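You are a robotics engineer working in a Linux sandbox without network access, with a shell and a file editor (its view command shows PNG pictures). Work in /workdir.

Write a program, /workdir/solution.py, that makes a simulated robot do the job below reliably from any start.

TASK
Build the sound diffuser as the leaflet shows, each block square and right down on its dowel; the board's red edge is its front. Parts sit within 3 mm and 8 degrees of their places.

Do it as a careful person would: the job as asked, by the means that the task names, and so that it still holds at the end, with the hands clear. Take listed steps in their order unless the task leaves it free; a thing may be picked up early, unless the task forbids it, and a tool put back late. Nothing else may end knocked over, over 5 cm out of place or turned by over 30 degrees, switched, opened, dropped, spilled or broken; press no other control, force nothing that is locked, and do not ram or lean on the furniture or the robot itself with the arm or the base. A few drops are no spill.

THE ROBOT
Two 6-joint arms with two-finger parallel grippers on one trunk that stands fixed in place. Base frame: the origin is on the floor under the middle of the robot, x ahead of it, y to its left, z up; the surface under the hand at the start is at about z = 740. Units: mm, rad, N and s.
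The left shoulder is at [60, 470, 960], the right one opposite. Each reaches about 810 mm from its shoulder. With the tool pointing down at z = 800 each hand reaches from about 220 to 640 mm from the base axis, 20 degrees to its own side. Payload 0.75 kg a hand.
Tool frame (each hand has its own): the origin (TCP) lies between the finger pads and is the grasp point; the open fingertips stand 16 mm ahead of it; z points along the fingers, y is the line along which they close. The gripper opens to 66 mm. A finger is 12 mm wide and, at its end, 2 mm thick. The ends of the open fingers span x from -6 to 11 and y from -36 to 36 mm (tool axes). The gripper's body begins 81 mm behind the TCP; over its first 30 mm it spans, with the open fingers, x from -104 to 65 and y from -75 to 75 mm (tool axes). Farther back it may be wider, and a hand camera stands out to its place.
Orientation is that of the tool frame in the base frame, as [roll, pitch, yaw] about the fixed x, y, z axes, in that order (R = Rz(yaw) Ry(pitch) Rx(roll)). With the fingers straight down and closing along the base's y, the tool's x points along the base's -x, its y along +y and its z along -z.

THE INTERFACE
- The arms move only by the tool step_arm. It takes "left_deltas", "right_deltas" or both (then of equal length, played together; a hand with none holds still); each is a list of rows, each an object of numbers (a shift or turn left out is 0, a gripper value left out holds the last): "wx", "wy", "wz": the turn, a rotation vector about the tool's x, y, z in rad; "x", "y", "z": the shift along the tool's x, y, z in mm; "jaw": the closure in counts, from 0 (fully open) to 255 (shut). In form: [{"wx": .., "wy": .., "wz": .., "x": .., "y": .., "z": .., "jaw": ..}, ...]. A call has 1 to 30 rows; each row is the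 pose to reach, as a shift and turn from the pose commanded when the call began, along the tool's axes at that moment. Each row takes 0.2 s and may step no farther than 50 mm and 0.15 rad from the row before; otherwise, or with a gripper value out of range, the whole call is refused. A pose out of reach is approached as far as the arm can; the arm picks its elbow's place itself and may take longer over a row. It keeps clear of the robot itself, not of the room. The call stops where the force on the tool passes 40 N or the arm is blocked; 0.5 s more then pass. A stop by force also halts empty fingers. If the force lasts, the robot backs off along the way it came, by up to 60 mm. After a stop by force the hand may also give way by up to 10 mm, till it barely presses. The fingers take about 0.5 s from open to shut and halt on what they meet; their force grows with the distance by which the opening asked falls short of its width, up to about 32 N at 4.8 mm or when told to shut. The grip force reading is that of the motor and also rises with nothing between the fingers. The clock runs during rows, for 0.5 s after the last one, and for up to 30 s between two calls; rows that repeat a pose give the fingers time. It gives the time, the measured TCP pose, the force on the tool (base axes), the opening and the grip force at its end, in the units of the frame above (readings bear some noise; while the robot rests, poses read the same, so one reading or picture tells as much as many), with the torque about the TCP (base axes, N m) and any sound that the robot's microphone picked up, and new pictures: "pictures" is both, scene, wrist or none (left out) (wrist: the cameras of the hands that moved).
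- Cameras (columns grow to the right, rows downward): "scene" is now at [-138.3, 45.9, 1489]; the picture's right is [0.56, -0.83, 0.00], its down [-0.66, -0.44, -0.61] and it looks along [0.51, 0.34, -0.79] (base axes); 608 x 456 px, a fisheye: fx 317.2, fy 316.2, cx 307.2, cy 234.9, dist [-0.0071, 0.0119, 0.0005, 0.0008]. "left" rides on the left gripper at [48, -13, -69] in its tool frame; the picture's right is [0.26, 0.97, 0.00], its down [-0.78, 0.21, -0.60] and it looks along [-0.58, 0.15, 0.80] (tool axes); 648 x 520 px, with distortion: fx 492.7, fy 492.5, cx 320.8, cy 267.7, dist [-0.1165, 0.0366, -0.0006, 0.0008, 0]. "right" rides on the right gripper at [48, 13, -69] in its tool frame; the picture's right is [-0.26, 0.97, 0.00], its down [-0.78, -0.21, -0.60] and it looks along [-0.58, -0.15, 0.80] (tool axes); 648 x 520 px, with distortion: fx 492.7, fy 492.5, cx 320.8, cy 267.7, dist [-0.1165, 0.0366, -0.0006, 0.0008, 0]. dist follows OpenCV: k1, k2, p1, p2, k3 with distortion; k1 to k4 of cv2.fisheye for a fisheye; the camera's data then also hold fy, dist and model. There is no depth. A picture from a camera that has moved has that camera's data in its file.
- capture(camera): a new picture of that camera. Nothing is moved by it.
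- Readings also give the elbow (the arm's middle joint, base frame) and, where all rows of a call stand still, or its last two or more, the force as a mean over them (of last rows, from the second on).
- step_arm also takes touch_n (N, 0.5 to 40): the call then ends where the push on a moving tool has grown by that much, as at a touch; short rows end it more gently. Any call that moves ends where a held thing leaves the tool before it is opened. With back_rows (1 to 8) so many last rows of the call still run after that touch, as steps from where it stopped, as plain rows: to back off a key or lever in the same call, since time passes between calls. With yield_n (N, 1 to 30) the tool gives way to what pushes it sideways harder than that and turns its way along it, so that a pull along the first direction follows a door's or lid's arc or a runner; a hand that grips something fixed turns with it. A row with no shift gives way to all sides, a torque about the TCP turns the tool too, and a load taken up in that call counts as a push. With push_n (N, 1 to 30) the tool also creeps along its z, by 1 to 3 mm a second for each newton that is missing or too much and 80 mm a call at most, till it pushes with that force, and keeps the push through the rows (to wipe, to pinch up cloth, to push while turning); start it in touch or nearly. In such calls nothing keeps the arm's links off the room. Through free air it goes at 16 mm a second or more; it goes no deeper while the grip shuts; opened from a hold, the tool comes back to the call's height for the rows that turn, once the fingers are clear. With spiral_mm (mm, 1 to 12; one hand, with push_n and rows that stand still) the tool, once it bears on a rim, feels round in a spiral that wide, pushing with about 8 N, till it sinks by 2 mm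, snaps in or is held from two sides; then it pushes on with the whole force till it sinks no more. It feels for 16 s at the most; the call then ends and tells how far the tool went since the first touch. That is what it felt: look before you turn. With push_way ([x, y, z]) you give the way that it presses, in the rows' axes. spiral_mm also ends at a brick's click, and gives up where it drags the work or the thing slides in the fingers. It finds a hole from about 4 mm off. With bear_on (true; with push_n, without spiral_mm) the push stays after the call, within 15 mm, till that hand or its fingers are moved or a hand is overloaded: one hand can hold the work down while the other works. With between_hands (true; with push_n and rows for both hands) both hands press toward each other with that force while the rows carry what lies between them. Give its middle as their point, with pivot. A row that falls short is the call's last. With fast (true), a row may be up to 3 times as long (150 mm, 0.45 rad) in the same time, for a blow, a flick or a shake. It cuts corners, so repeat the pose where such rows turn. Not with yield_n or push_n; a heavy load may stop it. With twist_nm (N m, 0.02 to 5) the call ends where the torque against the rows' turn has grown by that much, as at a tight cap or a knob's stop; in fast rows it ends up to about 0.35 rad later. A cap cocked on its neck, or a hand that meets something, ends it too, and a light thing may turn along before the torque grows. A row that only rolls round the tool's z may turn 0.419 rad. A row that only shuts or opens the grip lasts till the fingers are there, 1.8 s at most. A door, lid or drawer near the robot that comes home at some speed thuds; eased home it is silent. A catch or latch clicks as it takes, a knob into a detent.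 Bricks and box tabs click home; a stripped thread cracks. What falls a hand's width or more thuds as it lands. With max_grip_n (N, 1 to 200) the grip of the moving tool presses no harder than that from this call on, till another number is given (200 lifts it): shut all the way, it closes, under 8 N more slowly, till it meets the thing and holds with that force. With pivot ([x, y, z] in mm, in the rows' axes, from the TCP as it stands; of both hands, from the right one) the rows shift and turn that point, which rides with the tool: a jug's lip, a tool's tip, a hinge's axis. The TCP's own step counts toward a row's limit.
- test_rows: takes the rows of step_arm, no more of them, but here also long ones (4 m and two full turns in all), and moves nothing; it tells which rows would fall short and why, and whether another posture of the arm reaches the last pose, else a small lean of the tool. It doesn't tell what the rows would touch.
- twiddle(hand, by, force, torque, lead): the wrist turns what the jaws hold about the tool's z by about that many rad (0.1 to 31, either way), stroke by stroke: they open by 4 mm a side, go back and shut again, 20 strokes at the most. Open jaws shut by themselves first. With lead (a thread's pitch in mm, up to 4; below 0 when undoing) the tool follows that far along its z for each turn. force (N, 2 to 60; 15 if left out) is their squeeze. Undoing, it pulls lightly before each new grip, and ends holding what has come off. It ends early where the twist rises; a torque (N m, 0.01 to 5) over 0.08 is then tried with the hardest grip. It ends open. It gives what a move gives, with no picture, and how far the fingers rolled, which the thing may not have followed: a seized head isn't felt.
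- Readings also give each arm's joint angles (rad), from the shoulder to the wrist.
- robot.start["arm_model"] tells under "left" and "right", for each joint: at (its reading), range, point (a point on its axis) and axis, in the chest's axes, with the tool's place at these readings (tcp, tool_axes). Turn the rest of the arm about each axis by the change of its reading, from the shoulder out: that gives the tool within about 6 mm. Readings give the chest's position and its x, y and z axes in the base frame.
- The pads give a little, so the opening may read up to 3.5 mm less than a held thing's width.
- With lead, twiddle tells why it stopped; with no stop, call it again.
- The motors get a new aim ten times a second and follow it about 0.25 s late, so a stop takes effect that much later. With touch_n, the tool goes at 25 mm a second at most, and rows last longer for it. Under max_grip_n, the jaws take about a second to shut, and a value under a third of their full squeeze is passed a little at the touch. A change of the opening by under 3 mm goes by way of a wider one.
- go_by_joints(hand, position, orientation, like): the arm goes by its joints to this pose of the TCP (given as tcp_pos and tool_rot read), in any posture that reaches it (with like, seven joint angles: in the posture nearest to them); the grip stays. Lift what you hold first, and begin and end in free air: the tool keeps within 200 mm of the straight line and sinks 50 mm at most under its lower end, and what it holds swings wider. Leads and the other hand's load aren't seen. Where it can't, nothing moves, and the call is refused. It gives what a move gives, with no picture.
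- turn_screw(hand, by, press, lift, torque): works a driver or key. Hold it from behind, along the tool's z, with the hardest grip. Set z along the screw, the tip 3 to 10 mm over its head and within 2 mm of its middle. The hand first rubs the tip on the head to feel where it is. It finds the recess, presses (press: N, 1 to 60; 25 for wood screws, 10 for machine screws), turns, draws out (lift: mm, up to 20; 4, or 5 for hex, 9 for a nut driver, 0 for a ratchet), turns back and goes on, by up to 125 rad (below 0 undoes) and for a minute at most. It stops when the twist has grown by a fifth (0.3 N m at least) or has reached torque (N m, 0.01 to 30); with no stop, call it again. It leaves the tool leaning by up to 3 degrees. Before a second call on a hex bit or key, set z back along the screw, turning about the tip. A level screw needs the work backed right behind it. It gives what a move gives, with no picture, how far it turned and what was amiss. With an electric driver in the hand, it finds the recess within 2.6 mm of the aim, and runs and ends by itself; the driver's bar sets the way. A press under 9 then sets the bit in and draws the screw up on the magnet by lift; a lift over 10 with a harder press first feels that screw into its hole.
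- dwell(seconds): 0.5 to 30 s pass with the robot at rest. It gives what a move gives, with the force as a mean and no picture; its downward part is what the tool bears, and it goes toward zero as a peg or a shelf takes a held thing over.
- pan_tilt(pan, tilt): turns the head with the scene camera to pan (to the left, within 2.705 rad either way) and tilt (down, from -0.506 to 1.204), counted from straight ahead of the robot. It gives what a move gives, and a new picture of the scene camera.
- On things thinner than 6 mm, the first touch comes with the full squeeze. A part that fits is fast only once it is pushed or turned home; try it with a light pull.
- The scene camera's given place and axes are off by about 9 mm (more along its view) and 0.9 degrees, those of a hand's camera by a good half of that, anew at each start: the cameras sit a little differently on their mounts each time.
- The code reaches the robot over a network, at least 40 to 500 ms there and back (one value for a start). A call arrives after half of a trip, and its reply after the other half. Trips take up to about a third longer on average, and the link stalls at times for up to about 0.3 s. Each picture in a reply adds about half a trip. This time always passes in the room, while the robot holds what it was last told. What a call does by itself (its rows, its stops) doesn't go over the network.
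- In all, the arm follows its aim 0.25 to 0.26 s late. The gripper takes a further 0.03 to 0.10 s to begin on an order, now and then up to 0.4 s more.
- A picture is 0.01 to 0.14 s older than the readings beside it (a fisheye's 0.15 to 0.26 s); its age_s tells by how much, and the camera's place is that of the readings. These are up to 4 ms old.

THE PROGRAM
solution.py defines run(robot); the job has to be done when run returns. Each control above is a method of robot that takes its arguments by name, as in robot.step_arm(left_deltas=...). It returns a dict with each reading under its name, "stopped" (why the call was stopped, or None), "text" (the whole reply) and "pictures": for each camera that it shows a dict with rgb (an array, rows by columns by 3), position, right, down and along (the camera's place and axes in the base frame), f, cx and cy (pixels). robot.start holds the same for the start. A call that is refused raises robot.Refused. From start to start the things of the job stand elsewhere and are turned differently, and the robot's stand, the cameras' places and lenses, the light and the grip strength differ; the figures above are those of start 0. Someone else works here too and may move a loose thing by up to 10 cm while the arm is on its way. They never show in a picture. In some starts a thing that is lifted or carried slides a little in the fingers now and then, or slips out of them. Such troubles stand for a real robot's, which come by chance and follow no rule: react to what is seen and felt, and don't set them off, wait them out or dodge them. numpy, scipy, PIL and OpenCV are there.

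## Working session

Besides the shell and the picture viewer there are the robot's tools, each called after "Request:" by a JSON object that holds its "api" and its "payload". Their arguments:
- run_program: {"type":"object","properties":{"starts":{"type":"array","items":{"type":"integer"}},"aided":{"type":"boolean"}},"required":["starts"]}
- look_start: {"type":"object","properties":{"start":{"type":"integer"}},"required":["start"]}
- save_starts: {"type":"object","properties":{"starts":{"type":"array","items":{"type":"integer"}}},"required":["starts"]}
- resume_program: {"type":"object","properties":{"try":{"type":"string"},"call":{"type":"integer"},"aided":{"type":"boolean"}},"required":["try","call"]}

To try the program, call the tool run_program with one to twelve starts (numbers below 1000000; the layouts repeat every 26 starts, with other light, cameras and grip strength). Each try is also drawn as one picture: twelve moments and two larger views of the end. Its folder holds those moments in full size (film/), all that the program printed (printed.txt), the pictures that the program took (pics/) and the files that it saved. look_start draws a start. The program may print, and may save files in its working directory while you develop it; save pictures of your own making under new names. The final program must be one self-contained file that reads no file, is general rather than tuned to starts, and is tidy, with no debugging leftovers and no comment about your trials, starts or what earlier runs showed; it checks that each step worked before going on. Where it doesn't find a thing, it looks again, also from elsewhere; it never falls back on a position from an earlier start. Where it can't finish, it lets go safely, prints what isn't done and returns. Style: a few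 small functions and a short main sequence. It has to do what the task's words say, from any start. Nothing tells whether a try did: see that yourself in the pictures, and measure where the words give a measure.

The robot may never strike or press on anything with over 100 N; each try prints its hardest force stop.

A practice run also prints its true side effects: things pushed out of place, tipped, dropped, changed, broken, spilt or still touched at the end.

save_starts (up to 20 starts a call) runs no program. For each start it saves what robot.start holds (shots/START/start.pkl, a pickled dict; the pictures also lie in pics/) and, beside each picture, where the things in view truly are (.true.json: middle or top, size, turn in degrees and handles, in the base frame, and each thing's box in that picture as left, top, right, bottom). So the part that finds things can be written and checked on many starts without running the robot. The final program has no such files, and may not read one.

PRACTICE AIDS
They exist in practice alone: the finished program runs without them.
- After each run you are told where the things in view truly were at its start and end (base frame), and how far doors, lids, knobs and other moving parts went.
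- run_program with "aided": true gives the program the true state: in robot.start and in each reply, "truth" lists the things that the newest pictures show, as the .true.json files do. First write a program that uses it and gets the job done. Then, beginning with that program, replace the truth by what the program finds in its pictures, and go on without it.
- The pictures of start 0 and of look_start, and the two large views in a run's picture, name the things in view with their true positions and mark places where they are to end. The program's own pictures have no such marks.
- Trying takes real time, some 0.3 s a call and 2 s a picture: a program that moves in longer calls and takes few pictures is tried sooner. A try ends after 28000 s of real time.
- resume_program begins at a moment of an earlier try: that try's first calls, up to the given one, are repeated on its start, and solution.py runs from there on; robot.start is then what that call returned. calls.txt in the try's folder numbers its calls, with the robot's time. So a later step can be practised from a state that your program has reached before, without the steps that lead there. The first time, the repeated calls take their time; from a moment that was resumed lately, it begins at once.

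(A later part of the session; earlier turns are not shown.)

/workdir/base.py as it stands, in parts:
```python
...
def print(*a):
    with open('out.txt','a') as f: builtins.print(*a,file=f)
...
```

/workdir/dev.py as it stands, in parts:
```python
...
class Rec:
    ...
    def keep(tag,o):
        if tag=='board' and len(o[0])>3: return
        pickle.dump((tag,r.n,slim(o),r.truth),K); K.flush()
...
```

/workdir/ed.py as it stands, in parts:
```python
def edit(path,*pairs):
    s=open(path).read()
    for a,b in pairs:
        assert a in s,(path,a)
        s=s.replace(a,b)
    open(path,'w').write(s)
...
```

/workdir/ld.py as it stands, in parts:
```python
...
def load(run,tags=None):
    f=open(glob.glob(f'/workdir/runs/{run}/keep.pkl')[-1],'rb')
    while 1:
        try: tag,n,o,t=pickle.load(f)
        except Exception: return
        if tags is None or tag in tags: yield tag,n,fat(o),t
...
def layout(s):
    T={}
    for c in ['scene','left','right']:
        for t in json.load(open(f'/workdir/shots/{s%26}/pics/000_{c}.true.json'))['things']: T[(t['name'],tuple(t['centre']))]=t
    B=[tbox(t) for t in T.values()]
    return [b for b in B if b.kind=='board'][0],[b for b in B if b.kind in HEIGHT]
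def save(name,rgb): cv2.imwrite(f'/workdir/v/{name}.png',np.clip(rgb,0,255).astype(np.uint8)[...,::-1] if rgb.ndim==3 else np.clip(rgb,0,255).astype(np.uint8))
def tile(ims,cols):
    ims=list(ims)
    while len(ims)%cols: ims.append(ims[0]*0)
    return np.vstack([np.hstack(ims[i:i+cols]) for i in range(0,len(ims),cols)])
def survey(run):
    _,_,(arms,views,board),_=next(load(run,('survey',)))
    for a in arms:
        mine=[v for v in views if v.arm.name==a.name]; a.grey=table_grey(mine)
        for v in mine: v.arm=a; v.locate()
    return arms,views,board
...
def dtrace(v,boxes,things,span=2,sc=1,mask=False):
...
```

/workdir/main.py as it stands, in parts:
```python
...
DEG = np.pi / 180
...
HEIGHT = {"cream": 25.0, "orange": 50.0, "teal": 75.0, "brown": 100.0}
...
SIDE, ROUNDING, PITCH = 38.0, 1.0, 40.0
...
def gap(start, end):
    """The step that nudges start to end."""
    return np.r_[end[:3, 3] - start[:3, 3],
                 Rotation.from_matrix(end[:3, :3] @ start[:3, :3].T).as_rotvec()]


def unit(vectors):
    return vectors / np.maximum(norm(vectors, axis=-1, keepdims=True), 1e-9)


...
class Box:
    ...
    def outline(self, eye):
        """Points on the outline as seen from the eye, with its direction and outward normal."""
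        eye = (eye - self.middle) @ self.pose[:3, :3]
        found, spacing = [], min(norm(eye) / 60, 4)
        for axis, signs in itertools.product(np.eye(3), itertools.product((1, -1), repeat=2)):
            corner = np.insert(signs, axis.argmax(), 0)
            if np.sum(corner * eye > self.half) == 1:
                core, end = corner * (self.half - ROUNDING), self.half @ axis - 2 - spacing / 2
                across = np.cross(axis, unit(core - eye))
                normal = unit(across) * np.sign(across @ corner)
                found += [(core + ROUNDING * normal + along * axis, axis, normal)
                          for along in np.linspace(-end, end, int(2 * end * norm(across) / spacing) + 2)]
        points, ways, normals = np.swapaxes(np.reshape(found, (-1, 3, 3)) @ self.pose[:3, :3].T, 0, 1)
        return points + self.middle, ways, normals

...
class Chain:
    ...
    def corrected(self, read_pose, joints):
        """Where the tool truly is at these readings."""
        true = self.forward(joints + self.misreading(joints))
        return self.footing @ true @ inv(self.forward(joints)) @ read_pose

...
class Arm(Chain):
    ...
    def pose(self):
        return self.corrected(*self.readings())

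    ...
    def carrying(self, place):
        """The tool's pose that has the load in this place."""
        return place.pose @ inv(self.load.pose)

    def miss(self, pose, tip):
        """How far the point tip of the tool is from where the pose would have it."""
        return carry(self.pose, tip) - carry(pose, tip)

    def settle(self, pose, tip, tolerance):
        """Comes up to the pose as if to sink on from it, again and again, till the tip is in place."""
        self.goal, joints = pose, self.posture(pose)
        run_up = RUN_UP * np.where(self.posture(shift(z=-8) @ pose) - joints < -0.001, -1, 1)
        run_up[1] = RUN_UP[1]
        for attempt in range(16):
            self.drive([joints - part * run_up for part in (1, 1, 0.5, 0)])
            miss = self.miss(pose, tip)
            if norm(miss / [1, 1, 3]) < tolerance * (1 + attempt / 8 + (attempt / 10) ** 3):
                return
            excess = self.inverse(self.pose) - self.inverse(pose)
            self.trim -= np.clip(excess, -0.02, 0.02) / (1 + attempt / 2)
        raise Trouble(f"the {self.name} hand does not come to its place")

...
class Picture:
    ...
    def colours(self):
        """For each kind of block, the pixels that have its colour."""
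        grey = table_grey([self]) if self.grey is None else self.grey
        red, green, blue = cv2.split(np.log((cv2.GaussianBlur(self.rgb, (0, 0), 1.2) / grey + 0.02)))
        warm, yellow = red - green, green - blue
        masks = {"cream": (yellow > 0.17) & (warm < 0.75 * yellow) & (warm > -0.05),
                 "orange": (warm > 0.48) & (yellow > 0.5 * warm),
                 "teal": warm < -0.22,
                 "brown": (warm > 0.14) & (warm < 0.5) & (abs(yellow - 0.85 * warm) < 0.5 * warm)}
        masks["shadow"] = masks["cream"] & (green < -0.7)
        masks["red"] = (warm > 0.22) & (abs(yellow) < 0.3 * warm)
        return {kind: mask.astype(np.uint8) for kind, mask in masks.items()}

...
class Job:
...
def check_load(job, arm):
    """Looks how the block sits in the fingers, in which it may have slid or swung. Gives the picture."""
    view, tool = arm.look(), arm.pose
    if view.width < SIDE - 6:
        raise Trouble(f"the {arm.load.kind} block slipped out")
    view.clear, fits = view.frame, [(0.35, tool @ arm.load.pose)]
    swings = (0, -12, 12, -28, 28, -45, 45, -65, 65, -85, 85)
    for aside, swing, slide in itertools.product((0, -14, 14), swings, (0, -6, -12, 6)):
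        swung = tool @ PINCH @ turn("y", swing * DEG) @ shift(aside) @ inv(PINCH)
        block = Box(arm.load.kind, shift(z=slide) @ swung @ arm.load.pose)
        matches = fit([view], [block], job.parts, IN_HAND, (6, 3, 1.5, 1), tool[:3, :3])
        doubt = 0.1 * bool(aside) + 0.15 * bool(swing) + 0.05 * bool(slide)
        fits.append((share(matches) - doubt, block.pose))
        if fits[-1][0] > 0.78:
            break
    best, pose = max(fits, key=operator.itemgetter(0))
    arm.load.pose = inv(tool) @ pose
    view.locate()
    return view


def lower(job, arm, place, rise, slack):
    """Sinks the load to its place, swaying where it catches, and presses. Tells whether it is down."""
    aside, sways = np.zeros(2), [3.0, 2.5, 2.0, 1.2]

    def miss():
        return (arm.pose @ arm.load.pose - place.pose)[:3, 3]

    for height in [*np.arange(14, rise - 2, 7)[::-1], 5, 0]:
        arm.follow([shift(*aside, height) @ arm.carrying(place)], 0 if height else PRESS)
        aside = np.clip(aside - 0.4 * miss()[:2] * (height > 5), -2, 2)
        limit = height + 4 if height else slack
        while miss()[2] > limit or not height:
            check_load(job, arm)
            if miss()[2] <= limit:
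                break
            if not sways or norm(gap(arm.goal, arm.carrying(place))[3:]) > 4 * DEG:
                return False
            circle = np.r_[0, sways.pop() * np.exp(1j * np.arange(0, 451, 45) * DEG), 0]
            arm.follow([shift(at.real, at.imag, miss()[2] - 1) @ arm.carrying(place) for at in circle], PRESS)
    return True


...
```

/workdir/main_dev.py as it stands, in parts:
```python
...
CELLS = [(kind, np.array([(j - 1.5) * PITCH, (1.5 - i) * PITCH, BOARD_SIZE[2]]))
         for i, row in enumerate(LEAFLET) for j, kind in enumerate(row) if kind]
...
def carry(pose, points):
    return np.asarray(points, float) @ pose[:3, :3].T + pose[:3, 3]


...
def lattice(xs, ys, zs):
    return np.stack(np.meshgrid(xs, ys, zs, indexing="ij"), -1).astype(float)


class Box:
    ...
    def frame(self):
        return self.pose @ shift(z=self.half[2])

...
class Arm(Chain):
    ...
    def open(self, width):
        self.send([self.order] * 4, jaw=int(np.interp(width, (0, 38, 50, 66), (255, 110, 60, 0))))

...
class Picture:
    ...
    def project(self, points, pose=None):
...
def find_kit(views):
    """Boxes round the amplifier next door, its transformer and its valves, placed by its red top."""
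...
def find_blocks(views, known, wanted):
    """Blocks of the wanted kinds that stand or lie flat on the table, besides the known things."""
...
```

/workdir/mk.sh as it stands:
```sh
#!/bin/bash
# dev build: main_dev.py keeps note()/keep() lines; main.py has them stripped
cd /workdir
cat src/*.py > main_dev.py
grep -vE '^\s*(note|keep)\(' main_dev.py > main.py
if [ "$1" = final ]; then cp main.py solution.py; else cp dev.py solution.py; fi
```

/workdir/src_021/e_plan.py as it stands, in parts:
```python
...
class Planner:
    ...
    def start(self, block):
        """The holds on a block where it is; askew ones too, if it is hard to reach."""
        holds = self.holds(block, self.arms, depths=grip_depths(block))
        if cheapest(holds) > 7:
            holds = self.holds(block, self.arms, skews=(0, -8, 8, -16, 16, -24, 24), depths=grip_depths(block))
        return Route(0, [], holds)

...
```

View /workdir/v/l285.png

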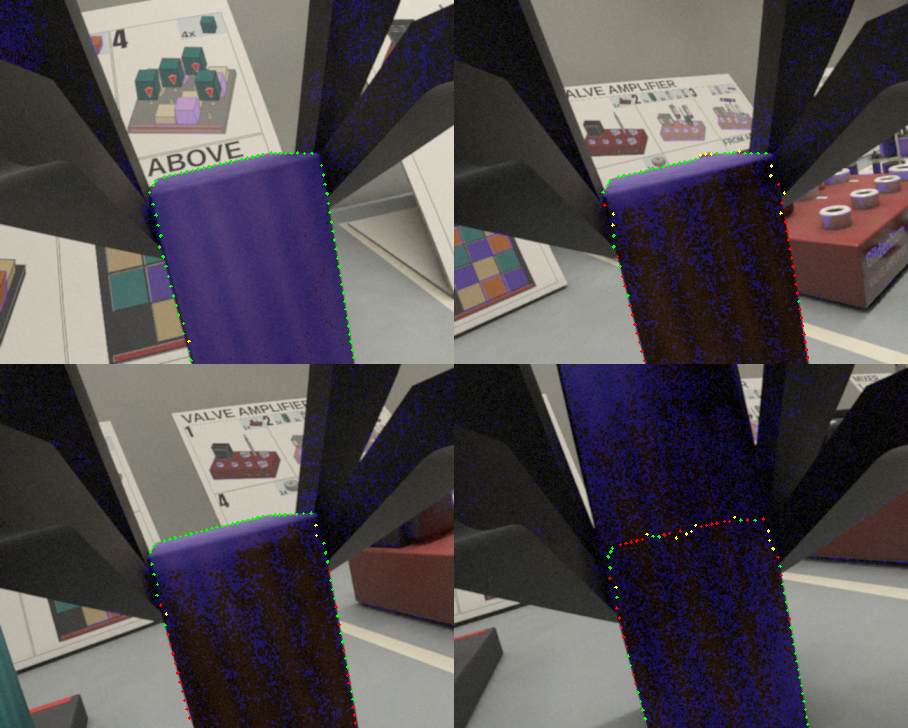

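```bash
cd /workdir; cat > /tmp/q.py <<'E'
from ld import *
import multiprocessing as mp
def one(run):
    out=[]; rng=np.random.default_rng(0)
    for i,(tag,n,(v,b,parts),t) in enumerate(load(run,('load',))):
        m=np.zeros(v.frame.shape,np.uint8); cv2.fillPoly(m,[cv2.convexHull(np.int32(v.project(carry(b.frame,lattice(*[np.linspace(-1,1,5)]*3).reshape(-1,3)*b.half))))],1)
        ring=cv2.erode(m,np.ones((7,7)))&~cv2.erode(m,np.ones((25,25)))&v.frame
        px=cv2.GaussianBlur(v.rgb,(0,0),1.2)[ring>0]
        if len(px)>500: out.append((run,n,b.kind,v.grey,b.bottom,px[rng.integers(len(px),size=300)].astype(np.float16)))
    return out
runs=[d[5:] for d in sorted(glob.glob('runs/02[3479]*')) if glob.glob(d+'/keep.pkl')]
R=sum(mp.Pool(2).map(one,runs),[]); pickle.dump(R,open('ring.pkl','wb')); print(len(R))
E
cp /tmp/q.py ring.py; OMP_NUM_THREADS=1 timeout 570 python3 ring.py; grep -h -A1 -E "hover|  load|  board" runs/02[3-9]*/out.txt | grep settle | sed -E 's/.*settle \[ *//; s/\].*//' | awk '{print int($3/3)*3}' | sort -n | uniq -c | tr '\n' ';'
```

```text
2124
      2 -6;      7 -3;   1529 0;    393 3;      5 6;      1 9;      1 12;      1 36;
```

```bash
cd /workdir && cat > /tmp/q.py <<'E'
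import pickle,numpy as np
R=pickle.load(open('ring.pkl','rb'))
def masks(px,grey,off,dark=0):
    r,g,b=np.log(px.astype(float)/grey+off(grey)).T; warm,yellow=r-g,g-b
    lim=0.5+dark*np.clip(-1.2-g,0,1)
    return {"cream": (yellow > 0.17) & (warm < 0.75 * yellow) & (warm > -0.05),"orange": (warm > 0.48) & (yellow > 0.5 * warm),"teal": warm < -0.22,"brown": (warm > 0.14) & (warm < lim) & (abs(yellow - 0.85 * warm) < 0.5 * warm)}
print('grey',np.percentile([r[3][1] for r in R],[0,10,50,90,100]))
for name,off,dark in (('now',lambda g:.02,0),('dark.4',lambda g:.02,.4),('off.05',lambda g:.05,0),('off.08',lambda g:.08,0),('off.04+',lambda g:.04,.3)):
    print(name,end=': ')
    for k in ('cream','orange','teal','brown'):
        c=[masks(r[5],r[3],off,dark)[k].mean() for r in R if r[2]==k]; print(k,np.percentile(c,[0,.5,2,10,50]).round(2),end=' ')
    print()
for k in ('cream','orange','teal','brown'):
    P=np.vstack([np.log(r[5].astype(float)/r[3]+.02) for r in R if r[2]==k]); w,y,g=P[:,0]-P[:,1],P[:,1]-P[:,2],P[:,1]
    for lo in np.arange(-3,1,.5):
        s=(g>=lo)&(g<lo+.5)
        if s.sum()>100: print(k,lo,s.sum(),'warm',np.percentile(w[s],[3,50,97]).round(2),'yellow',np.percentile(y[s],[3,50,97]).round(2))
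E
python3 - < /tmp/q.py
```

```text
grey [ 61.02000046  68.30328369  76.60987854  92.83422089 106.06797791]
now: cream [0.56 0.69 0.81 0.99 1.  ] orange [0.67 0.7  0.73 0.93 0.99] teal [0.66 0.7  0.76 0.93 1.  ] brown [0.12 0.39 0.57 0.73 0.91] 
dark.4: cream [0.56 0.69 0.81 0.99 1.  ] orange [0.67 0.7  0.73 0.93 0.99] teal [0.66 0.7  0.76 0.93 1.  ] brown [0.22 0.52 0.72 0.86 0.97] 
off.05: cream [0.53 0.69 0.8  0.98 1.  ] orange [0.67 0.69 0.72 0.88 0.98] teal [0.66 0.7  0.76 0.9  1.  ] brown [0.17 0.45 0.7  0.86 0.97] 
off.08: cream [0.53 0.69 0.8  0.98 1.  ] orange [0.66 0.68 0.71 0.83 0.96] teal [0.66 0.68 0.76 0.89 0.99] brown [0.16 0.5  0.72 0.87 0.97] 
off.04+: cream [0.54 0.69 0.81 0.98 1.  ] orange [0.67 0.69 0.72 0.9  0.98] teal [0.66 0.7  0.76 0.92 1.  ] brown [0.18 0.53 0.72 0.87 0.97] 
cream -2.5 376 warm [0.18 0.32 0.42] yellow [0.47 0.68 0.93]
cream -2.0 3933 warm [0.16 0.26 0.35] yellow [0.44 0.69 0.91]
cream -1.5 17832 warm [0.14 0.22 0.3 ] yellow [0.36 0.57 0.79]
cream -1.0 56475 warm [0.13 0.19 0.26] yellow [0.32 0.44 0.6 ]
cream -0.5 44763 warm [0.12 0.17 0.22] yellow [0.27 0.36 0.46]
cream 0.0 14803 warm [0.12 0.15 0.18] yellow [0.25 0.31 0.37]
cream 0.5 8491 warm [0.1  0.14 0.16] yellow [0.23 0.29 0.34]
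orange -3.0 1579 warm [0.68 0.92 1.14] yellow [0.3  0.63 0.96]
orange -2.5 7069 warm [0.7  0.88 1.03] yellow [0.45 0.78 1.11]
orange -2.0 15098 warm [0.61 0.78 0.91] yellow [0.54 0.91 1.23]
orange -1.5 47031 warm [0.54 0.69 0.8 ] yellow [0.51 0.93 1.26]
orange -1.0 49939 warm [0.46 0.63 0.72] yellow [0.39 0.74 1.08]
orange -0.5 22600 warm [0.19 0.6  0.64] yellow [0.34 0.62 0.82]
orange 0.0 8650 warm [0.47 0.58 0.62] yellow [0.39 0.59 0.71]
teal -3.0 797 warm [-0.75 -0.45  0.04] yellow [-0.01  0.19  0.48]
teal -2.5 4758 warm [-0.89 -0.61 -0.07] yellow [0.04 0.18 0.39]
teal -2.0 11224 warm [-0.98 -0.73 -0.07] yellow [0.02 0.14 0.41]
teal -1.5 33099 warm [-1.   -0.76 -0.31] yellow [-0.    0.09  0.22]
teal -1.0 56979 warm [-0.91 -0.69 -0.38] yellow [-0.02  0.03  0.14]
teal -0.5 23534 warm [-0.8  -0.63 -0.36] yellow [-0.03 -0.01  0.07]
teal 0.0 14078 warm [-0.71 -0.6  -0.43] yellow [-0.04 -0.02 -0.  ]
brown -3.0 7848 warm [0.13 0.38 0.61] yellow [0.06 0.31 0.56]
brown -2.5 20102 warm [0.25 0.44 0.61] yellow [0.17 0.38 0.62]
brown -2.0 49401 warm [0.25 0.41 0.55] yellow [0.21 0.4  0.61]
brown -1.5 55706 warm [0.2  0.35 0.46] yellow [0.15 0.32 0.49]
brown -1.0 25365 warm [0.04 0.28 0.39] yellow [0.06 0.2  0.35]
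brown -0.5 32010 warm [0.13 0.26 0.33] yellow [0.09 0.16 0.24]
brown 0.0 1579 warm [-0.59  0.22  0.33] yellow [-0.02  0.13  0.25]
brown 0.5 325 warm [-0.02 -0.01  0.05] yellow [-0.02 -0.    0.08]
```

```bash
cd /workdir && cat > /tmp/q.py <<'E'
from ed import edit
edit('src/c_view.py',('''        warm, yellow = red - green, green - blue
''','''        warm, yellow, gloom = red - green, green - blue, 0.3 * np.clip(-1.2 - green, 0, 1)
'''),('"brown": (warm > 0.14) & (warm < 0.5) &','"brown": (warm > 0.14) & (warm < 0.5 + gloom) &'),
('"""For each kind of block, the pixels that have its colour."""','"""The pixels that have each colour. Hues look deeper in the gloom."""'))
edit('src/a_geo.py',('''        found, spacing = [], min(norm(eye) / 60, 4)
''','''        found, spacing = [], min(1 / 60, 4 / norm(eye))
'''),('''                core, end = corner * (self.half - ROUNDING), self.half @ axis - 2 - spacing / 2
                across = np.cross(axis, unit(core - eye))
                normal = unit(across) * np.sign(across @ corner)
                found += [(core + ROUNDING * normal + along * axis, axis, normal)
                          for along in np.linspace(-end, end, int(2 * end * norm(across) / spacing) + 2)]
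''','''                core, end = corner * (self.half - ROUNDING), self.half @ axis - 2 - spacing * norm(eye) / 2
                across = np.cross(axis, core - eye)
                normal = unit(across) * np.sign(across @ corner)
                first, last = np.arctan2([-end, end] - eye @ axis, norm(across))
                found += [(core + ROUNDING * normal + (eye + norm(across) * np.tan(way)) * axis, axis, normal)
                          for way in np.linspace(first, last, int((last - first) / spacing) + 2)]
'''),('"""Points on the outline as seen from the eye, with its direction and outward normal."""','"""Points on the outline, evenly spread as seen from the eye, with its direction and normal."""'))
edit('src/b_arm.py',('''                return
            excess =''','''                return
            if miss[2] > 20:
                break
            excess ='''))
edit('src/f_job.py',('''            if miss()[2] <= limit:
                break
            if not sways or norm(gap(arm.goal, arm.carrying(place))[3:]) > 4 * DEG:
''','''            swung = norm(gap(arm.goal, arm.carrying(place))[3:]) > 4 * DEG
            if miss()[2] <= limit and not (swung and height):
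                break
            if swung or not sways:
'''),('doubt = 0.1 * bool(aside) + 0.15 * bool(swing) + 0.05 * bool(slide)','doubt = 0.1 * bool(aside) + 0.15 * bool(swing) + abs(swing) / 600 + 0.05 * bool(slide)'))
E
python3 - < /tmp/q.py; ./mk.sh; awk 'length>110' main.py; cat > reload.py <<'E'
from ld import *
import multiprocessing as mp, types
def one(run):
    out=[]; old=[l for l in open(f'runs/{run}/out.txt') if '  load' in l]
    for (tag,n,(v,b,parts),t),l in zip(load(run,('load',)),old):
        arm=types.SimpleNamespace(look=lambda:v,pose=v.arm.corrected(*v.readings),load=copy.deepcopy(v.load)); res=[]
        M.note=lambda *a:res.append(a)
        check_load(types.SimpleNamespace(parts=parts),arm)
        g=gap(b.pose,arm.pose@arm.load.pose); out.append((run,n,b.kind,float(l.split()[3]),res[0][1],norm(g[:3]),norm(g[3:])/DEG,res[0][-1]))
    return out
runs=[d[5:] for p in sys.argv[1:] for d in sorted(glob.glob(f'runs/{p}*')) if glob.glob(d+'/keep.pkl')]
R=sum(mp.Pool(2).map(one,runs,1),[]); pickle.dump(R,open('reload.pkl','wb')); print(len(R))
for k in HEIGHT: print(k,*[np.percentile([r[i] for r in R if r[2]==k],[0,1,5,25,50]) for i in (3,4)],np.percentile([r[5] for r in R if r[2]==k],[50,95,99]))
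for r in R:
    if r[5]>1.2 or r[4]<.6: print(r[:3],np.round(r[3:],2))
E
OMP_NUM_THREADS=1 timeout 575 python3 reload.py 029 028
```

```text
1027
cream [0.68 0.77 0.93 0.97 0.99] [0.67 0.79 0.92 0.96 0.98] [0.01 0.02 0.08]
orange [0.52 0.69 0.84 0.97 0.99] [0.6  0.68 0.88 0.97 0.99] [0.01 0.06 0.66]
teal [0.76 0.79 0.91 0.96 0.99] [0.79 0.83 0.92 0.96 0.98] [0.02 0.09 0.53]
brown [0.35 0.43 0.73 0.88 0.94] [0.45 0.54 0.82 0.93 0.97] [  0.05   0.31 117.11]
('029_start285', 839, 'brown') [  0.48   0.83 117.32  88.25   2.  ]
('029_start285', 842, 'brown') [  0.69   0.64 117.08  86.94 133.  ]
('029_start285', 850, 'brown') [  0.35   0.55 117.27  87.06 133.  ]
('029_start285', 854, 'brown') [  0.44   0.45   4.98   0.41 133.  ]
('029_start285', 858, 'brown') [  0.35   0.48 123.2   84.92 133.  ]
('029_start285', 866, 'brown') [  0.35   0.48   1.84   1.59 133.  ]
('029_start288', 984, 'brown') [  0.63   0.69   1.46   0.98 133.  ]
('028_start1045', 791, 'teal') [0.77 0.83 1.25 1.29 2.  ]
('028_start1050', 411, 'orange') [0.79 0.82 1.79 2.53 2.  ]
('028_start1053', 1009, 'brown') [0.82 0.92 1.21 0.74 2.  ]
('028_start1053', 1039, 'brown') [0.76 0.81 1.68 1.   2.  ]
('028_start1056', 519, 'orange') [  0.65   0.67   3.08   2.74 133.  ]
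('028_start1058', 599, 'orange') [0.79 0.91 1.48 2.16 2.  ]
```

```bash
cd /workdir && cat > refind.py <<'E'
from ld import *
import multiprocessing as mp, re
def one(run):
    arms,views,board=survey(run); sc=[]
    M.note=lambda *a: sc.append(a[-1]) if a[0]=='candidate' else 0
    kit=find_kit(views); B=find_blocks(views,[board]+kit,collections.Counter(k for k,_ in CELLS))
    tb,T=layout(int(re.findall(r'start(\d+)',run)[0]))
    e=[min([norm(b.middle-t.middle) for t in T if t.kind==b.kind]) for b in B]
    sc=sorted(sc,reverse=True)
    return f'{run} {len(B)} {sum(b.upright for b in B)} {np.sort(e)[-2:].round()} {np.round(sc[13:17],2)}'
runs=[d[5:] for p in sys.argv[1:] for d in sorted(glob.glob(f'runs/{p}*')) if glob.glob(d+'/keep.pkl')]
for r in mp.Pool(2).imap(one,runs): print(r,flush=True)
E
OMP_NUM_THREADS=1 timeout 575 python3 refind.py 029 023 024; cat > /tmp/q.py <<'E'
from ld import *
ims=[]
for run,N in (('029_start288',(984,)),('028_start1056',(519,))):
  for tag,n,o,t in load(run,('load',)):
    if n in N:
        v,b,parts=o; v.clear=v.frame
        ims.append(dtrace(v,[b],parts,1,0.8,True))
save('l285',tile(ims,2))
E
OMP_NUM_THREADS=1 python3 - < /tmp/q.py
```

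```text
029_start1048 15 15 [5. 5.] [0.92 0.92 0.2  0.17]
029_start285 15 15 [7. 7.] [0.89 0.87 0.14 0.14]
029_start288 15 15 [7. 8.] [0.84 0.81 0.21 0.15]
029_start291 15 15 [5. 5.] [0.86 0.81 0.19 0.12]
029_start297 15 15 [4. 4.] [0.92 0.86 0.34 0.31]
029_start300 15 15 [4. 4.] [0.9  0.88 0.49 0.36]
029_start305 15 15 [5. 5.] [0.9  0.9  0.16 0.15]
029_start307 15 15 [9. 9.] [0.93 0.91 0.41 0.3 ]
023_start214 15 15 [7. 7.] [0.91 0.89 0.24 0.19]
023_start215 15 15 [5. 5.] [0.9  0.85 0.18 0.17]
023_start216 15 15 [4. 4.] [0.95 0.95 0.36 0.33]
023_start221 15 15 [7. 8.] [0.86 0.86 0.24 0.18]
023_start224 15 15 [5. 6.] [0.95 0.94 0.24 0.15]
023_start225 15 15 [6. 7.] [0.85 0.81 0.25 0.22]
023_start226 15 15 [4. 5.] [0.94 0.92 0.3  0.19]
023_start228 15 15 [4. 4.] [0.9  0.83 0.5  0.41]
024_start229 15 15 [ 9. 10.] [0.78 0.74 0.33 0.26]
024_start233 15 15 [6. 7.] [0.92 0.89 0.21 0.21]
024_start234 15 15 [4. 4.] [0.92 0.92 0.26 0.24]
024_start236 15 15 [7. 8.] [0.87 0.84 0.23 0.2 ]
024_start237 15 15 [2. 2.] [0.94 0.94 0.35 0.28]
024_start238 15 15 [8. 8.] [0.91 0.89 0.21 0.09]
024_start239 15 15 [5. 5.] [0.89 0.87 0.19 0.17]
024_start244 15 15 [7. 7.] [0.89 0.85 0.34 0.32]
```

View /workdir/v/l285.png

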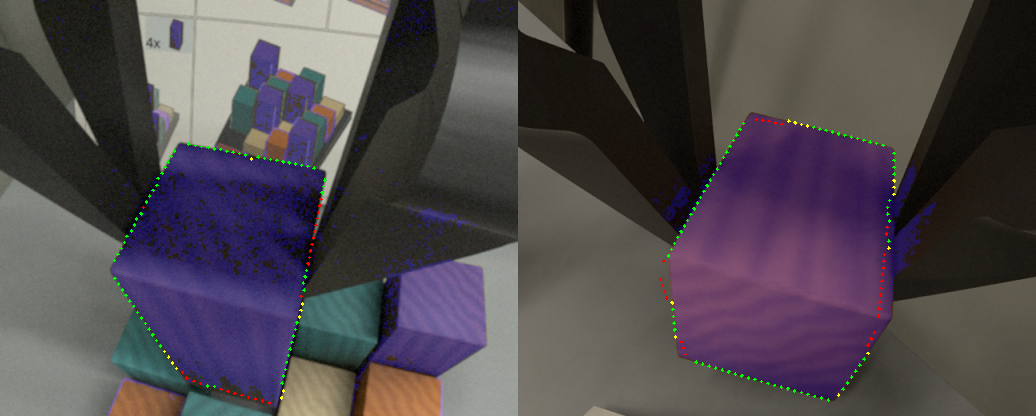

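```bash
cd /workdir && ./mk.sh; OMP_NUM_THREADS=1 timeout 550 python3 dry.py 0.1 3 9 | cut -c1-500
```

```text
3 ok 2159s cpu69 C C C DROP(453,-67,-1) C bl tl cl C O or O ol O DROP(411,-103,0) or O T T T T B bl B br B br B {'lamp': (17.21, ['build', 'put', 'travel', 'travel'], 7)}
9 ok 2420s cpu50 C C C C O or O DROP(448,-125,0) or O or ol O T T T tl T B B br B br B DROP(310,-46,0) br B DROP(279,-95,1) B {}
```

Request:
{"api": "run_program", "payload": {"starts": [312,313,315,316,318,319,321,322]}}

```text
start 312: the program ran to its end; ended at 2652 s after 1374 calls; force stops 0; side effects: none; picture: runs/030_start312/film.png
truly, at the start (base frame, mm): dowelled board middle [552.0, 134.0, 755.0], turned -87.0 degrees; short cream block middle [404.0, 267.0, 752.0], turned 38.0 degrees; short cream block middle [360.0, -20.0, 752.0], turned -31.0 degrees; short cream block middle [353.0, -86.0, 752.0], turned -87.0 degrees; short cream block middle [426.0, 342.0, 752.0], turned -115.0 degrees; teal block middle [475.0, 273.0, 777.0], turned -75.0 degrees; teal block middle [383.0, 84.0, 777.0], turned -94.0 degrees; orange block middle [474.0, -31.0, 765.0], turned -119.0 degrees; teal block middle [591.0, 336.0, 777.0], turned -122.0 degrees; teal block middle [540.0, 273.0, 777.0], turned -89.0 degrees; tall brown block middle [554.0, -14.0, 790.0], turned -73.0 degrees; orange block middle [437.0, -110.0, 765.0], turned -95.0 degrees; orange block middle [699.0, 374.0, 765.0], turned -132.0 degrees; tall brown block middle [683.0, 271.0, 790.0], turned 33.0 degrees; tall brown block middle [614.0, -20.0, 790.0], turned -82.0 degrees; tall brown block middle [619.0, -141.0, 790.0], turned -94.0 degrees
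truly, at the end (base frame, mm): dowelled board middle [552.0, 134.0, 755.0], turned -87.0 degrees; short cream block middle [533.0, 113.0, 770.0], turned 3.0 degrees; short cream block middle [568.0, 195.0, 770.0], turned -87.0 degrees; short cream block middle [614.0, 77.0, 770.0], turned -87.0 degrees; short cream block middle [491.0, 150.0, 770.0], turned -87.0 degrees; teal block middle [534.0, 73.0, 795.0], turned -87.0 degrees; teal block middle [613.0, 117.0, 795.0], turned -87.0 degrees; orange block middle [610.0, 157.0, 783.0], turned -87.0 degrees; teal block middle [529.0, 193.0, 795.0], turned -87.0 degrees; teal block middle [570.0, 155.0, 795.0], turned -87.0 degrees; tall brown block middle [572.0, 115.0, 808.0], turned -87.0 degrees; orange block middle [575.0, 75.0, 783.0], turned -87.0 degrees; orange block middle [493.0, 111.0, 783.0], turned -178.0 degrees; tall brown block middle [531.0, 153.0, 808.0], turned 3.0 degrees; tall brown block middle [495.0, 71.0, 808.0], turned 3.0 degrees; tall brown block middle [608.0, 197.0, 808.0], turned 3.0 degrees
Taking stock again: the cream block is not where it was.
Taking stock again: the left arm: stopped in row 9 (left hand): the held thing left the tool; the commanded pose is now the measured one.
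Taking stock again: the brown block stands on its head.

start 313: the program ran to its end; ended at 2654 s after 1383 calls; force stops 0; side effects: none; picture: runs/030_start313/film.png
truly, at the start (base frame, mm): dowelled board middle [542.0, 142.0, 755.0], turned -93.0 degrees; short cream block middle [353.0, 234.0, 752.0], turned -5.0 degrees; short cream block middle [381.0, 55.0, 752.0], turned 137.0 degrees; short cream block middle [360.0, -29.0, 752.0], turned -70.0 degrees; short cream block middle [417.0, 329.0, 752.0], turned -125.0 degrees; teal block middle [396.0, 149.0, 777.0], turned -55.0 degrees; teal block middle [463.0, -6.0, 777.0], turned 98.0 degrees; orange block middle [470.0, -87.0, 765.0], turned -84.0 degrees; teal block middle [557.0, 339.0, 777.0], turned -88.0 degrees; teal block middle [483.0, 287.0, 777.0], turned -87.0 degrees; tall brown block middle [533.0, -27.0, 790.0], turned -90.0 degrees; orange block middle [545.0, -91.0, 765.0], turned -71.0 degrees; orange block middle [623.0, 366.0, 765.0], turned 154.0 degrees; tall brown block middle [664.0, 300.0, 790.0], turned -27.0 degrees; tall brown block middle [639.0, 10.0, 790.0], turned -80.0 degrees; tall brown block middle [630.0, -84.0, 790.0], turned -75.0 degrees
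truly, at the end (base frame, mm): dowelled board middle [543.0, 141.0, 755.0], turned -93.0 degrees; short cream block middle [566.0, 200.0, 770.0], turned -3.0 degrees; short cream block middle [522.0, 122.0, 770.0], turned 177.0 degrees; short cream block middle [600.0, 78.0, 770.0], turned -93.0 degrees; short cream block middle [484.0, 164.0, 770.0], turned -93.0 degrees; teal block middle [520.0, 82.0, 795.0], turned -3.0 degrees; teal block middle [602.0, 118.0, 795.0], turned 177.0 degrees; orange block middle [560.0, 80.0, 783.0], turned -3.0 degrees; teal block middle [527.0, 202.0, 795.0], turned 177.0 degrees; teal block middle [564.0, 160.0, 795.0], turned -93.0 degrees; tall brown block middle [562.0, 120.0, 808.0], turned -3.0 degrees; orange block middle [482.0, 124.0, 783.0], turned -93.0 degrees; orange block middle [604.0, 158.0, 783.0], turned 177.0 degrees; tall brown block middle [606.0, 198.0, 808.0], turned -3.0 degrees; tall brown block middle [524.0, 162.0, 808.0], turned -3.0 degrees; tall brown block middle [480.0, 85.0, 808.0], turned -3.0 degrees
Taking stock again: the right arm: stopped in row 8 (right hand): the held thing left the tool; the commanded pose is now the measured one.
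Taking stock again: the orange block stands on its head.
Taking stock again: the left arm: stopped in row 10 (left hand): the held thing left the tool; the commanded pose is now the measured one.

start 315: the program ran to its end; ended at 1643 s after 933 calls; force stops 0; side effects: none; picture: runs/030_start315/film.png
truly, at the start (base frame, mm): dowelled board middle [512.0, 137.0, 755.0], turned -90.0 degrees; short cream block middle [358.0, 242.0, 752.0], turned -98.0 degrees; short cream block middle [302.0, 47.0, 752.0], turned -102.0 degrees; short cream block middle [354.0, -75.0, 752.0], turned -70.0 degrees; short cream block middle [287.0, 316.0, 752.0], turned -119.0 degrees; teal block middle [364.0, 157.0, 777.0], turned -80.0 degrees; teal block middle [305.0, 108.0, 777.0], turned -92.0 degrees; orange block middle [548.0, 0.0, 765.0], turned -78.0 degrees; teal block middle [548.0, 350.0, 777.0], turned -95.0 degrees; teal block middle [419.0, 264.0, 777.0], turned -80.0 degrees; tall brown block middle [477.0, -4.0, 790.0], turned -68.0 degrees; orange block middle [429.0, -124.0, 765.0], turned -57.0 degrees; orange block middle [492.0, 293.0, 765.0], turned 176.0 degrees; tall brown block middle [640.0, 177.0, 790.0], turned -84.0 degrees; tall brown block middle [614.0, -9.0, 790.0], turned -69.0 degrees; tall brown block middle [607.0, -88.0, 790.0], turned -91.0 degrees
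truly, at the end (base frame, mm): dowelled board middle [511.0, 136.0, 755.0], turned -90.0 degrees; short cream block middle [451.0, 156.0, 770.0], turned -91.0 degrees; short cream block middle [491.0, 117.0, 770.0], turned 0.0 degrees; short cream block middle [571.0, 76.0, 770.0], turned -1.0 degrees; short cream block middle [531.0, 196.0, 770.0], turned -90.0 degrees; teal block middle [491.0, 77.0, 795.0], turned 0.0 degrees; teal block middle [571.0, 116.0, 795.0], turned -91.0 degrees; orange block middle [571.0, 156.0, 783.0], turned 89.0 degrees; teal block middle [491.0, 197.0, 795.0], turned 179.0 degrees; teal block middle [531.0, 156.0, 795.0], turned -91.0 degrees; tall brown block middle [531.0, 117.0, 808.0], turned 0.0 degrees; orange block middle [531.0, 76.0, 783.0], turned -90.0 degrees; orange block middle [451.0, 117.0, 783.0], turned 180.0 degrees; tall brown block middle [571.0, 196.0, 808.0], turned -90.0 degrees; tall brown block middle [491.0, 156.0, 808.0], turned -1.0 degrees; tall brown block middle [451.0, 77.0, 808.0], turned 0.0 degrees

start 316: the program ran to its end; ended at 1571 s after 837 calls; force stops 0; side effects: none; picture: runs/030_start316/film.png
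truly, at the start (base frame, mm): dowelled board middle [527.0, 143.0, 755.0], turned -87.0 degrees; short cream block middle [393.0, 275.0, 752.0], turned 85.0 degrees; short cream block middle [383.0, -28.0, 752.0], turned -82.0 degrees; short cream block middle [392.0, -112.0, 752.0], turned -107.0 degrees; short cream block middle [405.0, 340.0, 752.0], turned -126.0 degrees; teal block middle [381.0, 168.0, 777.0], turned -78.0 degrees; teal block middle [351.0, 56.0, 777.0], turned -109.0 degrees; orange block middle [444.0, -32.0, 765.0], turned -98.0 degrees; teal block middle [484.0, 279.0, 777.0], turned -92.0 degrees; teal block middle [602.0, 275.0, 777.0], turned -101.0 degrees; tall brown block middle [561.0, -10.0, 790.0], turned -71.0 degrees; orange block middle [545.0, -121.0, 765.0], turned -86.0 degrees; orange block middle [653.0, 353.0, 765.0], turned 21.0 degrees; tall brown block middle [662.0, 123.0, 790.0], turned -161.0 degrees; tall brown block middle [632.0, -2.0, 790.0], turned -68.0 degrees; tall brown block middle [643.0, -89.0, 790.0], turned -109.0 degrees
truly, at the end (base frame, mm): dowelled board middle [524.0, 145.0, 755.0], turned -87.0 degrees; short cream block middle [505.0, 124.0, 770.0], turned -177.0 degrees; short cream block middle [587.0, 88.0, 770.0], turned -87.0 degrees; short cream block middle [463.0, 162.0, 770.0], turned 3.0 degrees; short cream block middle [541.0, 205.0, 770.0], turned -88.0 degrees; teal block middle [507.0, 84.0, 795.0], turned 3.0 degrees; teal block middle [585.0, 128.0, 795.0], turned -87.0 degrees; orange block middle [583.0, 168.0, 783.0], turned -87.0 degrees; teal block middle [501.0, 204.0, 795.0], turned -88.0 degrees; teal block middle [543.0, 166.0, 795.0], turned -87.0 degrees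; tall brown block middle [545.0, 126.0, 808.0], turned 3.0 degrees; orange block middle [465.0, 122.0, 783.0], turned 93.0 degrees; orange block middle [547.0, 86.0, 783.0], turned 3.0 degrees; tall brown block middle [581.0, 207.0, 808.0], turned -87.0 degrees; tall brown block middle [503.0, 164.0, 808.0], turned -88.0 degrees; tall brown block middle [467.0, 82.0, 808.0], turned -177.0 degrees

start 318: the program ran to its end; ended at 1986 s after 976 calls; force stops 0; side effects: none; picture: runs/030_start318/film.png
truly, at the start (base frame, mm): dowelled board middle [502.0, 139.0, 755.0], turned 90.0 degrees; short cream block middle [289.0, 298.0, 752.0], turned -68.0 degrees; short cream block middle [341.0, 32.0, 752.0], turned -138.0 degrees; short cream block middle [315.0, -74.0, 752.0], turned -66.0 degrees; short cream block middle [406.0, 295.0, 752.0], turned -73.0 degrees; teal block middle [342.0, 202.0, 777.0], turned 28.0 degrees; teal block middle [422.0, 2.0, 777.0], turned 116.0 degrees; orange block middle [398.0, -89.0, 765.0], turned 79.0 degrees; teal block middle [470.0, 333.0, 777.0], turned -95.0 degrees; teal block middle [490.0, 273.0, 777.0], turned -89.0 degrees; tall brown block middle [490.0, 2.0, 790.0], turned -103.0 degrees; orange block middle [522.0, -103.0, 765.0], turned -109.0 degrees; orange block middle [633.0, 346.0, 765.0], turned -168.0 degrees; tall brown block middle [572.0, 275.0, 790.0], turned -64.0 degrees; tall brown block middle [625.0, -33.0, 790.0], turned -86.0 degrees; tall brown block middle [569.0, -38.0, 790.0], turned -86.0 degrees
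truly, at the end (base frame, mm): dowelled board middle [501.0, 141.0, 755.0], turned 90.0 degrees; short cream block middle [521.0, 161.0, 770.0], turned 0.0 degrees; short cream block middle [480.0, 81.0, 770.0], turned 180.0 degrees; short cream block middle [561.0, 121.0, 770.0], turned -1.0 degrees; short cream block middle [441.0, 202.0, 770.0], turned 0.0 degrees; teal block middle [481.0, 122.0, 795.0], turned 90.0 degrees; teal block middle [520.0, 81.0, 795.0], turned 89.0 degrees; orange block middle [441.0, 122.0, 783.0], turned 89.0 degrees; teal block middle [521.0, 201.0, 795.0], turned -1.0 degrees; teal block middle [441.0, 162.0, 795.0], turned 180.0 degrees; tall brown block middle [561.0, 201.0, 808.0], turned -90.0 degrees; orange block middle [481.0, 201.0, 783.0], turned -91.0 degrees; orange block middle [561.0, 161.0, 783.0], turned 179.0 degrees; tall brown block middle [521.0, 121.0, 808.0], turned -91.0 degrees; tall brown block middle [481.0, 161.0, 808.0], turned -1.0 degrees; tall brown block middle [440.0, 81.0, 808.0], turned -1.0 degrees
Taking stock again: the teal block is not where it was.

start 319: the program ran to its end; ended at 2329 s after 1080 calls; force stops 0; side effects: none; picture: runs/030_start319/film.png
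truly, at the start (base frame, mm): dowelled board middle [530.0, 130.0, 755.0], turned -90.0 degrees; short cream block middle [366.0, 256.0, 752.0], turned -106.0 degrees; short cream block middle [377.0, -1.0, 752.0], turned -73.0 degrees; short cream block middle [366.0, -136.0, 752.0], turned -71.0 degrees; short cream block middle [532.0, 338.0, 752.0], turned -93.0 degrees; teal block middle [390.0, 176.0, 777.0], turned 157.0 degrees; teal block middle [469.0, -25.0, 777.0], turned -87.0 degrees; orange block middle [476.0, -94.0, 765.0], turned -89.0 degrees; teal block middle [594.0, 354.0, 777.0], turned -79.0 degrees; teal block middle [495.0, 264.0, 777.0], turned 133.0 degrees; tall brown block middle [530.0, -20.0, 790.0], turned -149.0 degrees; orange block middle [558.0, -121.0, 765.0], turned -118.0 degrees; orange block middle [652.0, 322.0, 765.0], turned -86.0 degrees; tall brown block middle [616.0, 259.0, 790.0], turned -72.0 degrees; tall brown block middle [679.0, 23.0, 790.0], turned -96.0 degrees; tall brown block middle [650.0, -115.0, 790.0], turned -114.0 degrees
truly, at the end (base frame, mm): dowelled board middle [532.0, 128.0, 755.0], turned -91.0 degrees; short cream block middle [553.0, 188.0, 770.0], turned -1.0 degrees; short cream block middle [512.0, 108.0, 770.0], turned 0.0 degrees; short cream block middle [592.0, 67.0, 770.0], turned -90.0 degrees; short cream block middle [473.0, 149.0, 770.0], turned -91.0 degrees; teal block middle [512.0, 68.0, 795.0], turned 179.0 degrees; teal block middle [513.0, 188.0, 795.0], turned -91.0 degrees; orange block middle [593.0, 148.0, 783.0], turned 179.0 degrees; teal block middle [592.0, 107.0, 795.0], turned -91.0 degrees; teal block middle [553.0, 148.0, 795.0], turned 180.0 degrees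; tall brown block middle [472.0, 69.0, 808.0], turned -91.0 degrees; orange block middle [472.0, 109.0, 783.0], turned -1.0 degrees; orange block middle [552.0, 68.0, 783.0], turned -90.0 degrees; tall brown block middle [552.0, 108.0, 808.0], turned -90.0 degrees; tall brown block middle [593.0, 188.0, 808.0], turned -91.0 degrees; tall brown block middle [512.0, 149.0, 808.0], turned 0.0 degrees
Taking stock again: the cream block is not where it was.

start 321: the program ran to its end; ended at 1825 s after 919 calls; force stops 0; side effects: none; picture: runs/030_start321/film.png
truly, at the start (base frame, mm): dowelled board middle [491.0, 116.0, 755.0], turned -90.0 degrees; short cream block middle [308.0, 287.0, 752.0], turned 33.0 degrees; short cream block middle [345.0, -15.0, 752.0], turned 159.0 degrees; short cream block middle [280.0, -134.0, 752.0], turned -11.0 degrees; short cream block middle [295.0, 213.0, 752.0], turned -70.0 degrees; teal block middle [410.0, 248.0, 777.0], turned -81.0 degrees; teal block middle [449.0, -25.0, 777.0], turned -162.0 degrees; orange block middle [411.0, -124.0, 765.0], turned -87.0 degrees; teal block middle [556.0, 259.0, 777.0], turned -93.0 degrees; teal block middle [481.0, 280.0, 777.0], turned -109.0 degrees; tall brown block middle [513.0, -16.0, 790.0], turned -93.0 degrees; orange block middle [529.0, -124.0, 765.0], turned -114.0 degrees; orange block middle [613.0, 310.0, 765.0], turned -179.0 degrees; tall brown block middle [624.0, 234.0, 790.0], turned -122.0 degrees; tall brown block middle [598.0, -31.0, 790.0], turned -109.0 degrees; tall brown block middle [600.0, -112.0, 790.0], turned 126.0 degrees
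truly, at the end (base frame, mm): dowelled board middle [487.0, 118.0, 755.0], turned -90.0 degrees; short cream block middle [426.0, 138.0, 770.0], turned 90.0 degrees; short cream block middle [467.0, 98.0, 770.0], turned 180.0 degrees; short cream block middle [547.0, 58.0, 770.0], turned 1.0 degrees; short cream block middle [507.0, 177.0, 770.0], turned -1.0 degrees; teal block middle [547.0, 98.0, 795.0], turned -90.0 degrees; teal block middle [507.0, 138.0, 795.0], turned -90.0 degrees; orange block middle [546.0, 138.0, 783.0], turned -90.0 degrees; teal block middle [467.0, 178.0, 795.0], turned 180.0 degrees; teal block middle [467.0, 58.0, 795.0], turned 180.0 degrees; tall brown block middle [547.0, 178.0, 808.0], turned -90.0 degrees; orange block middle [426.0, 98.0, 783.0], turned 0.0 degrees; orange block middle [507.0, 58.0, 783.0], turned -180.0 degrees; tall brown block middle [507.0, 98.0, 808.0], turned -90.0 degrees; tall brown block middle [466.0, 138.0, 808.0], turned -180.0 degrees; tall brown block middle [427.0, 58.0, 808.0], turned 180.0 degrees

start 322: the program ran to its end; ended at 2111 s after 1041 calls; force stops 0; side effects: none; picture: runs/030_start322/film.png
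truly, at the start (base frame, mm): dowelled board middle [526.0, 124.0, 755.0], turned -87.0 degrees; short cream block middle [386.0, 266.0, 752.0], turned -93.0 degrees; short cream block middle [373.0, 19.0, 752.0], turned 50.0 degrees; short cream block middle [401.0, -91.0, 752.0], turned 54.0 degrees; short cream block middle [473.0, 336.0, 752.0], turned -73.0 degrees; teal block middle [442.0, 275.0, 777.0], turned -93.0 degrees; teal block middle [454.0, -19.0, 777.0], turned -111.0 degrees; orange block middle [470.0, -116.0, 765.0], turned -102.0 degrees; teal block middle [541.0, 337.0, 777.0], turned -84.0 degrees; teal block middle [543.0, 262.0, 777.0], turned 21.0 degrees; tall brown block middle [527.0, -23.0, 790.0], turned -124.0 degrees; orange block middle [551.0, -119.0, 765.0], turned -65.0 degrees; orange block middle [623.0, 347.0, 765.0], turned -79.0 degrees; tall brown block middle [632.0, 280.0, 790.0], turned -124.0 degrees; tall brown block middle [627.0, -7.0, 790.0], turned -86.0 degrees; tall brown block middle [617.0, -85.0, 790.0], turned -85.0 degrees
truly, at the end (base frame, mm): dowelled board middle [527.0, 124.0, 755.0], turned -86.0 degrees; short cream block middle [543.0, 185.0, 770.0], turned -86.0 degrees; short cream block middle [509.0, 102.0, 770.0], turned 94.0 degrees; short cream block middle [591.0, 68.0, 770.0], turned 3.0 degrees; short cream block middle [466.0, 140.0, 770.0], turned -87.0 degrees; teal block middle [511.0, 62.0, 795.0], turned -87.0 degrees; teal block middle [589.0, 107.0, 795.0], turned -86.0 degrees; orange block middle [551.0, 65.0, 783.0], turned -86.0 degrees; teal block middle [504.0, 182.0, 795.0], turned -176.0 degrees; teal block middle [546.0, 145.0, 795.0], turned -86.0 degrees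; tall brown block middle [583.0, 187.0, 808.0], turned -86.0 degrees; orange block middle [469.0, 100.0, 783.0], turned 4.0 degrees; orange block middle [586.0, 147.0, 783.0], turned -86.0 degrees; tall brown block middle [548.0, 105.0, 808.0], turned -176.0 degrees; tall brown block middle [506.0, 142.0, 808.0], turned 94.0 degrees; tall brown block middle [471.0, 60.0, 808.0], turned -86.0 degrees
Taking stock again: the cream block is not where it was.
```

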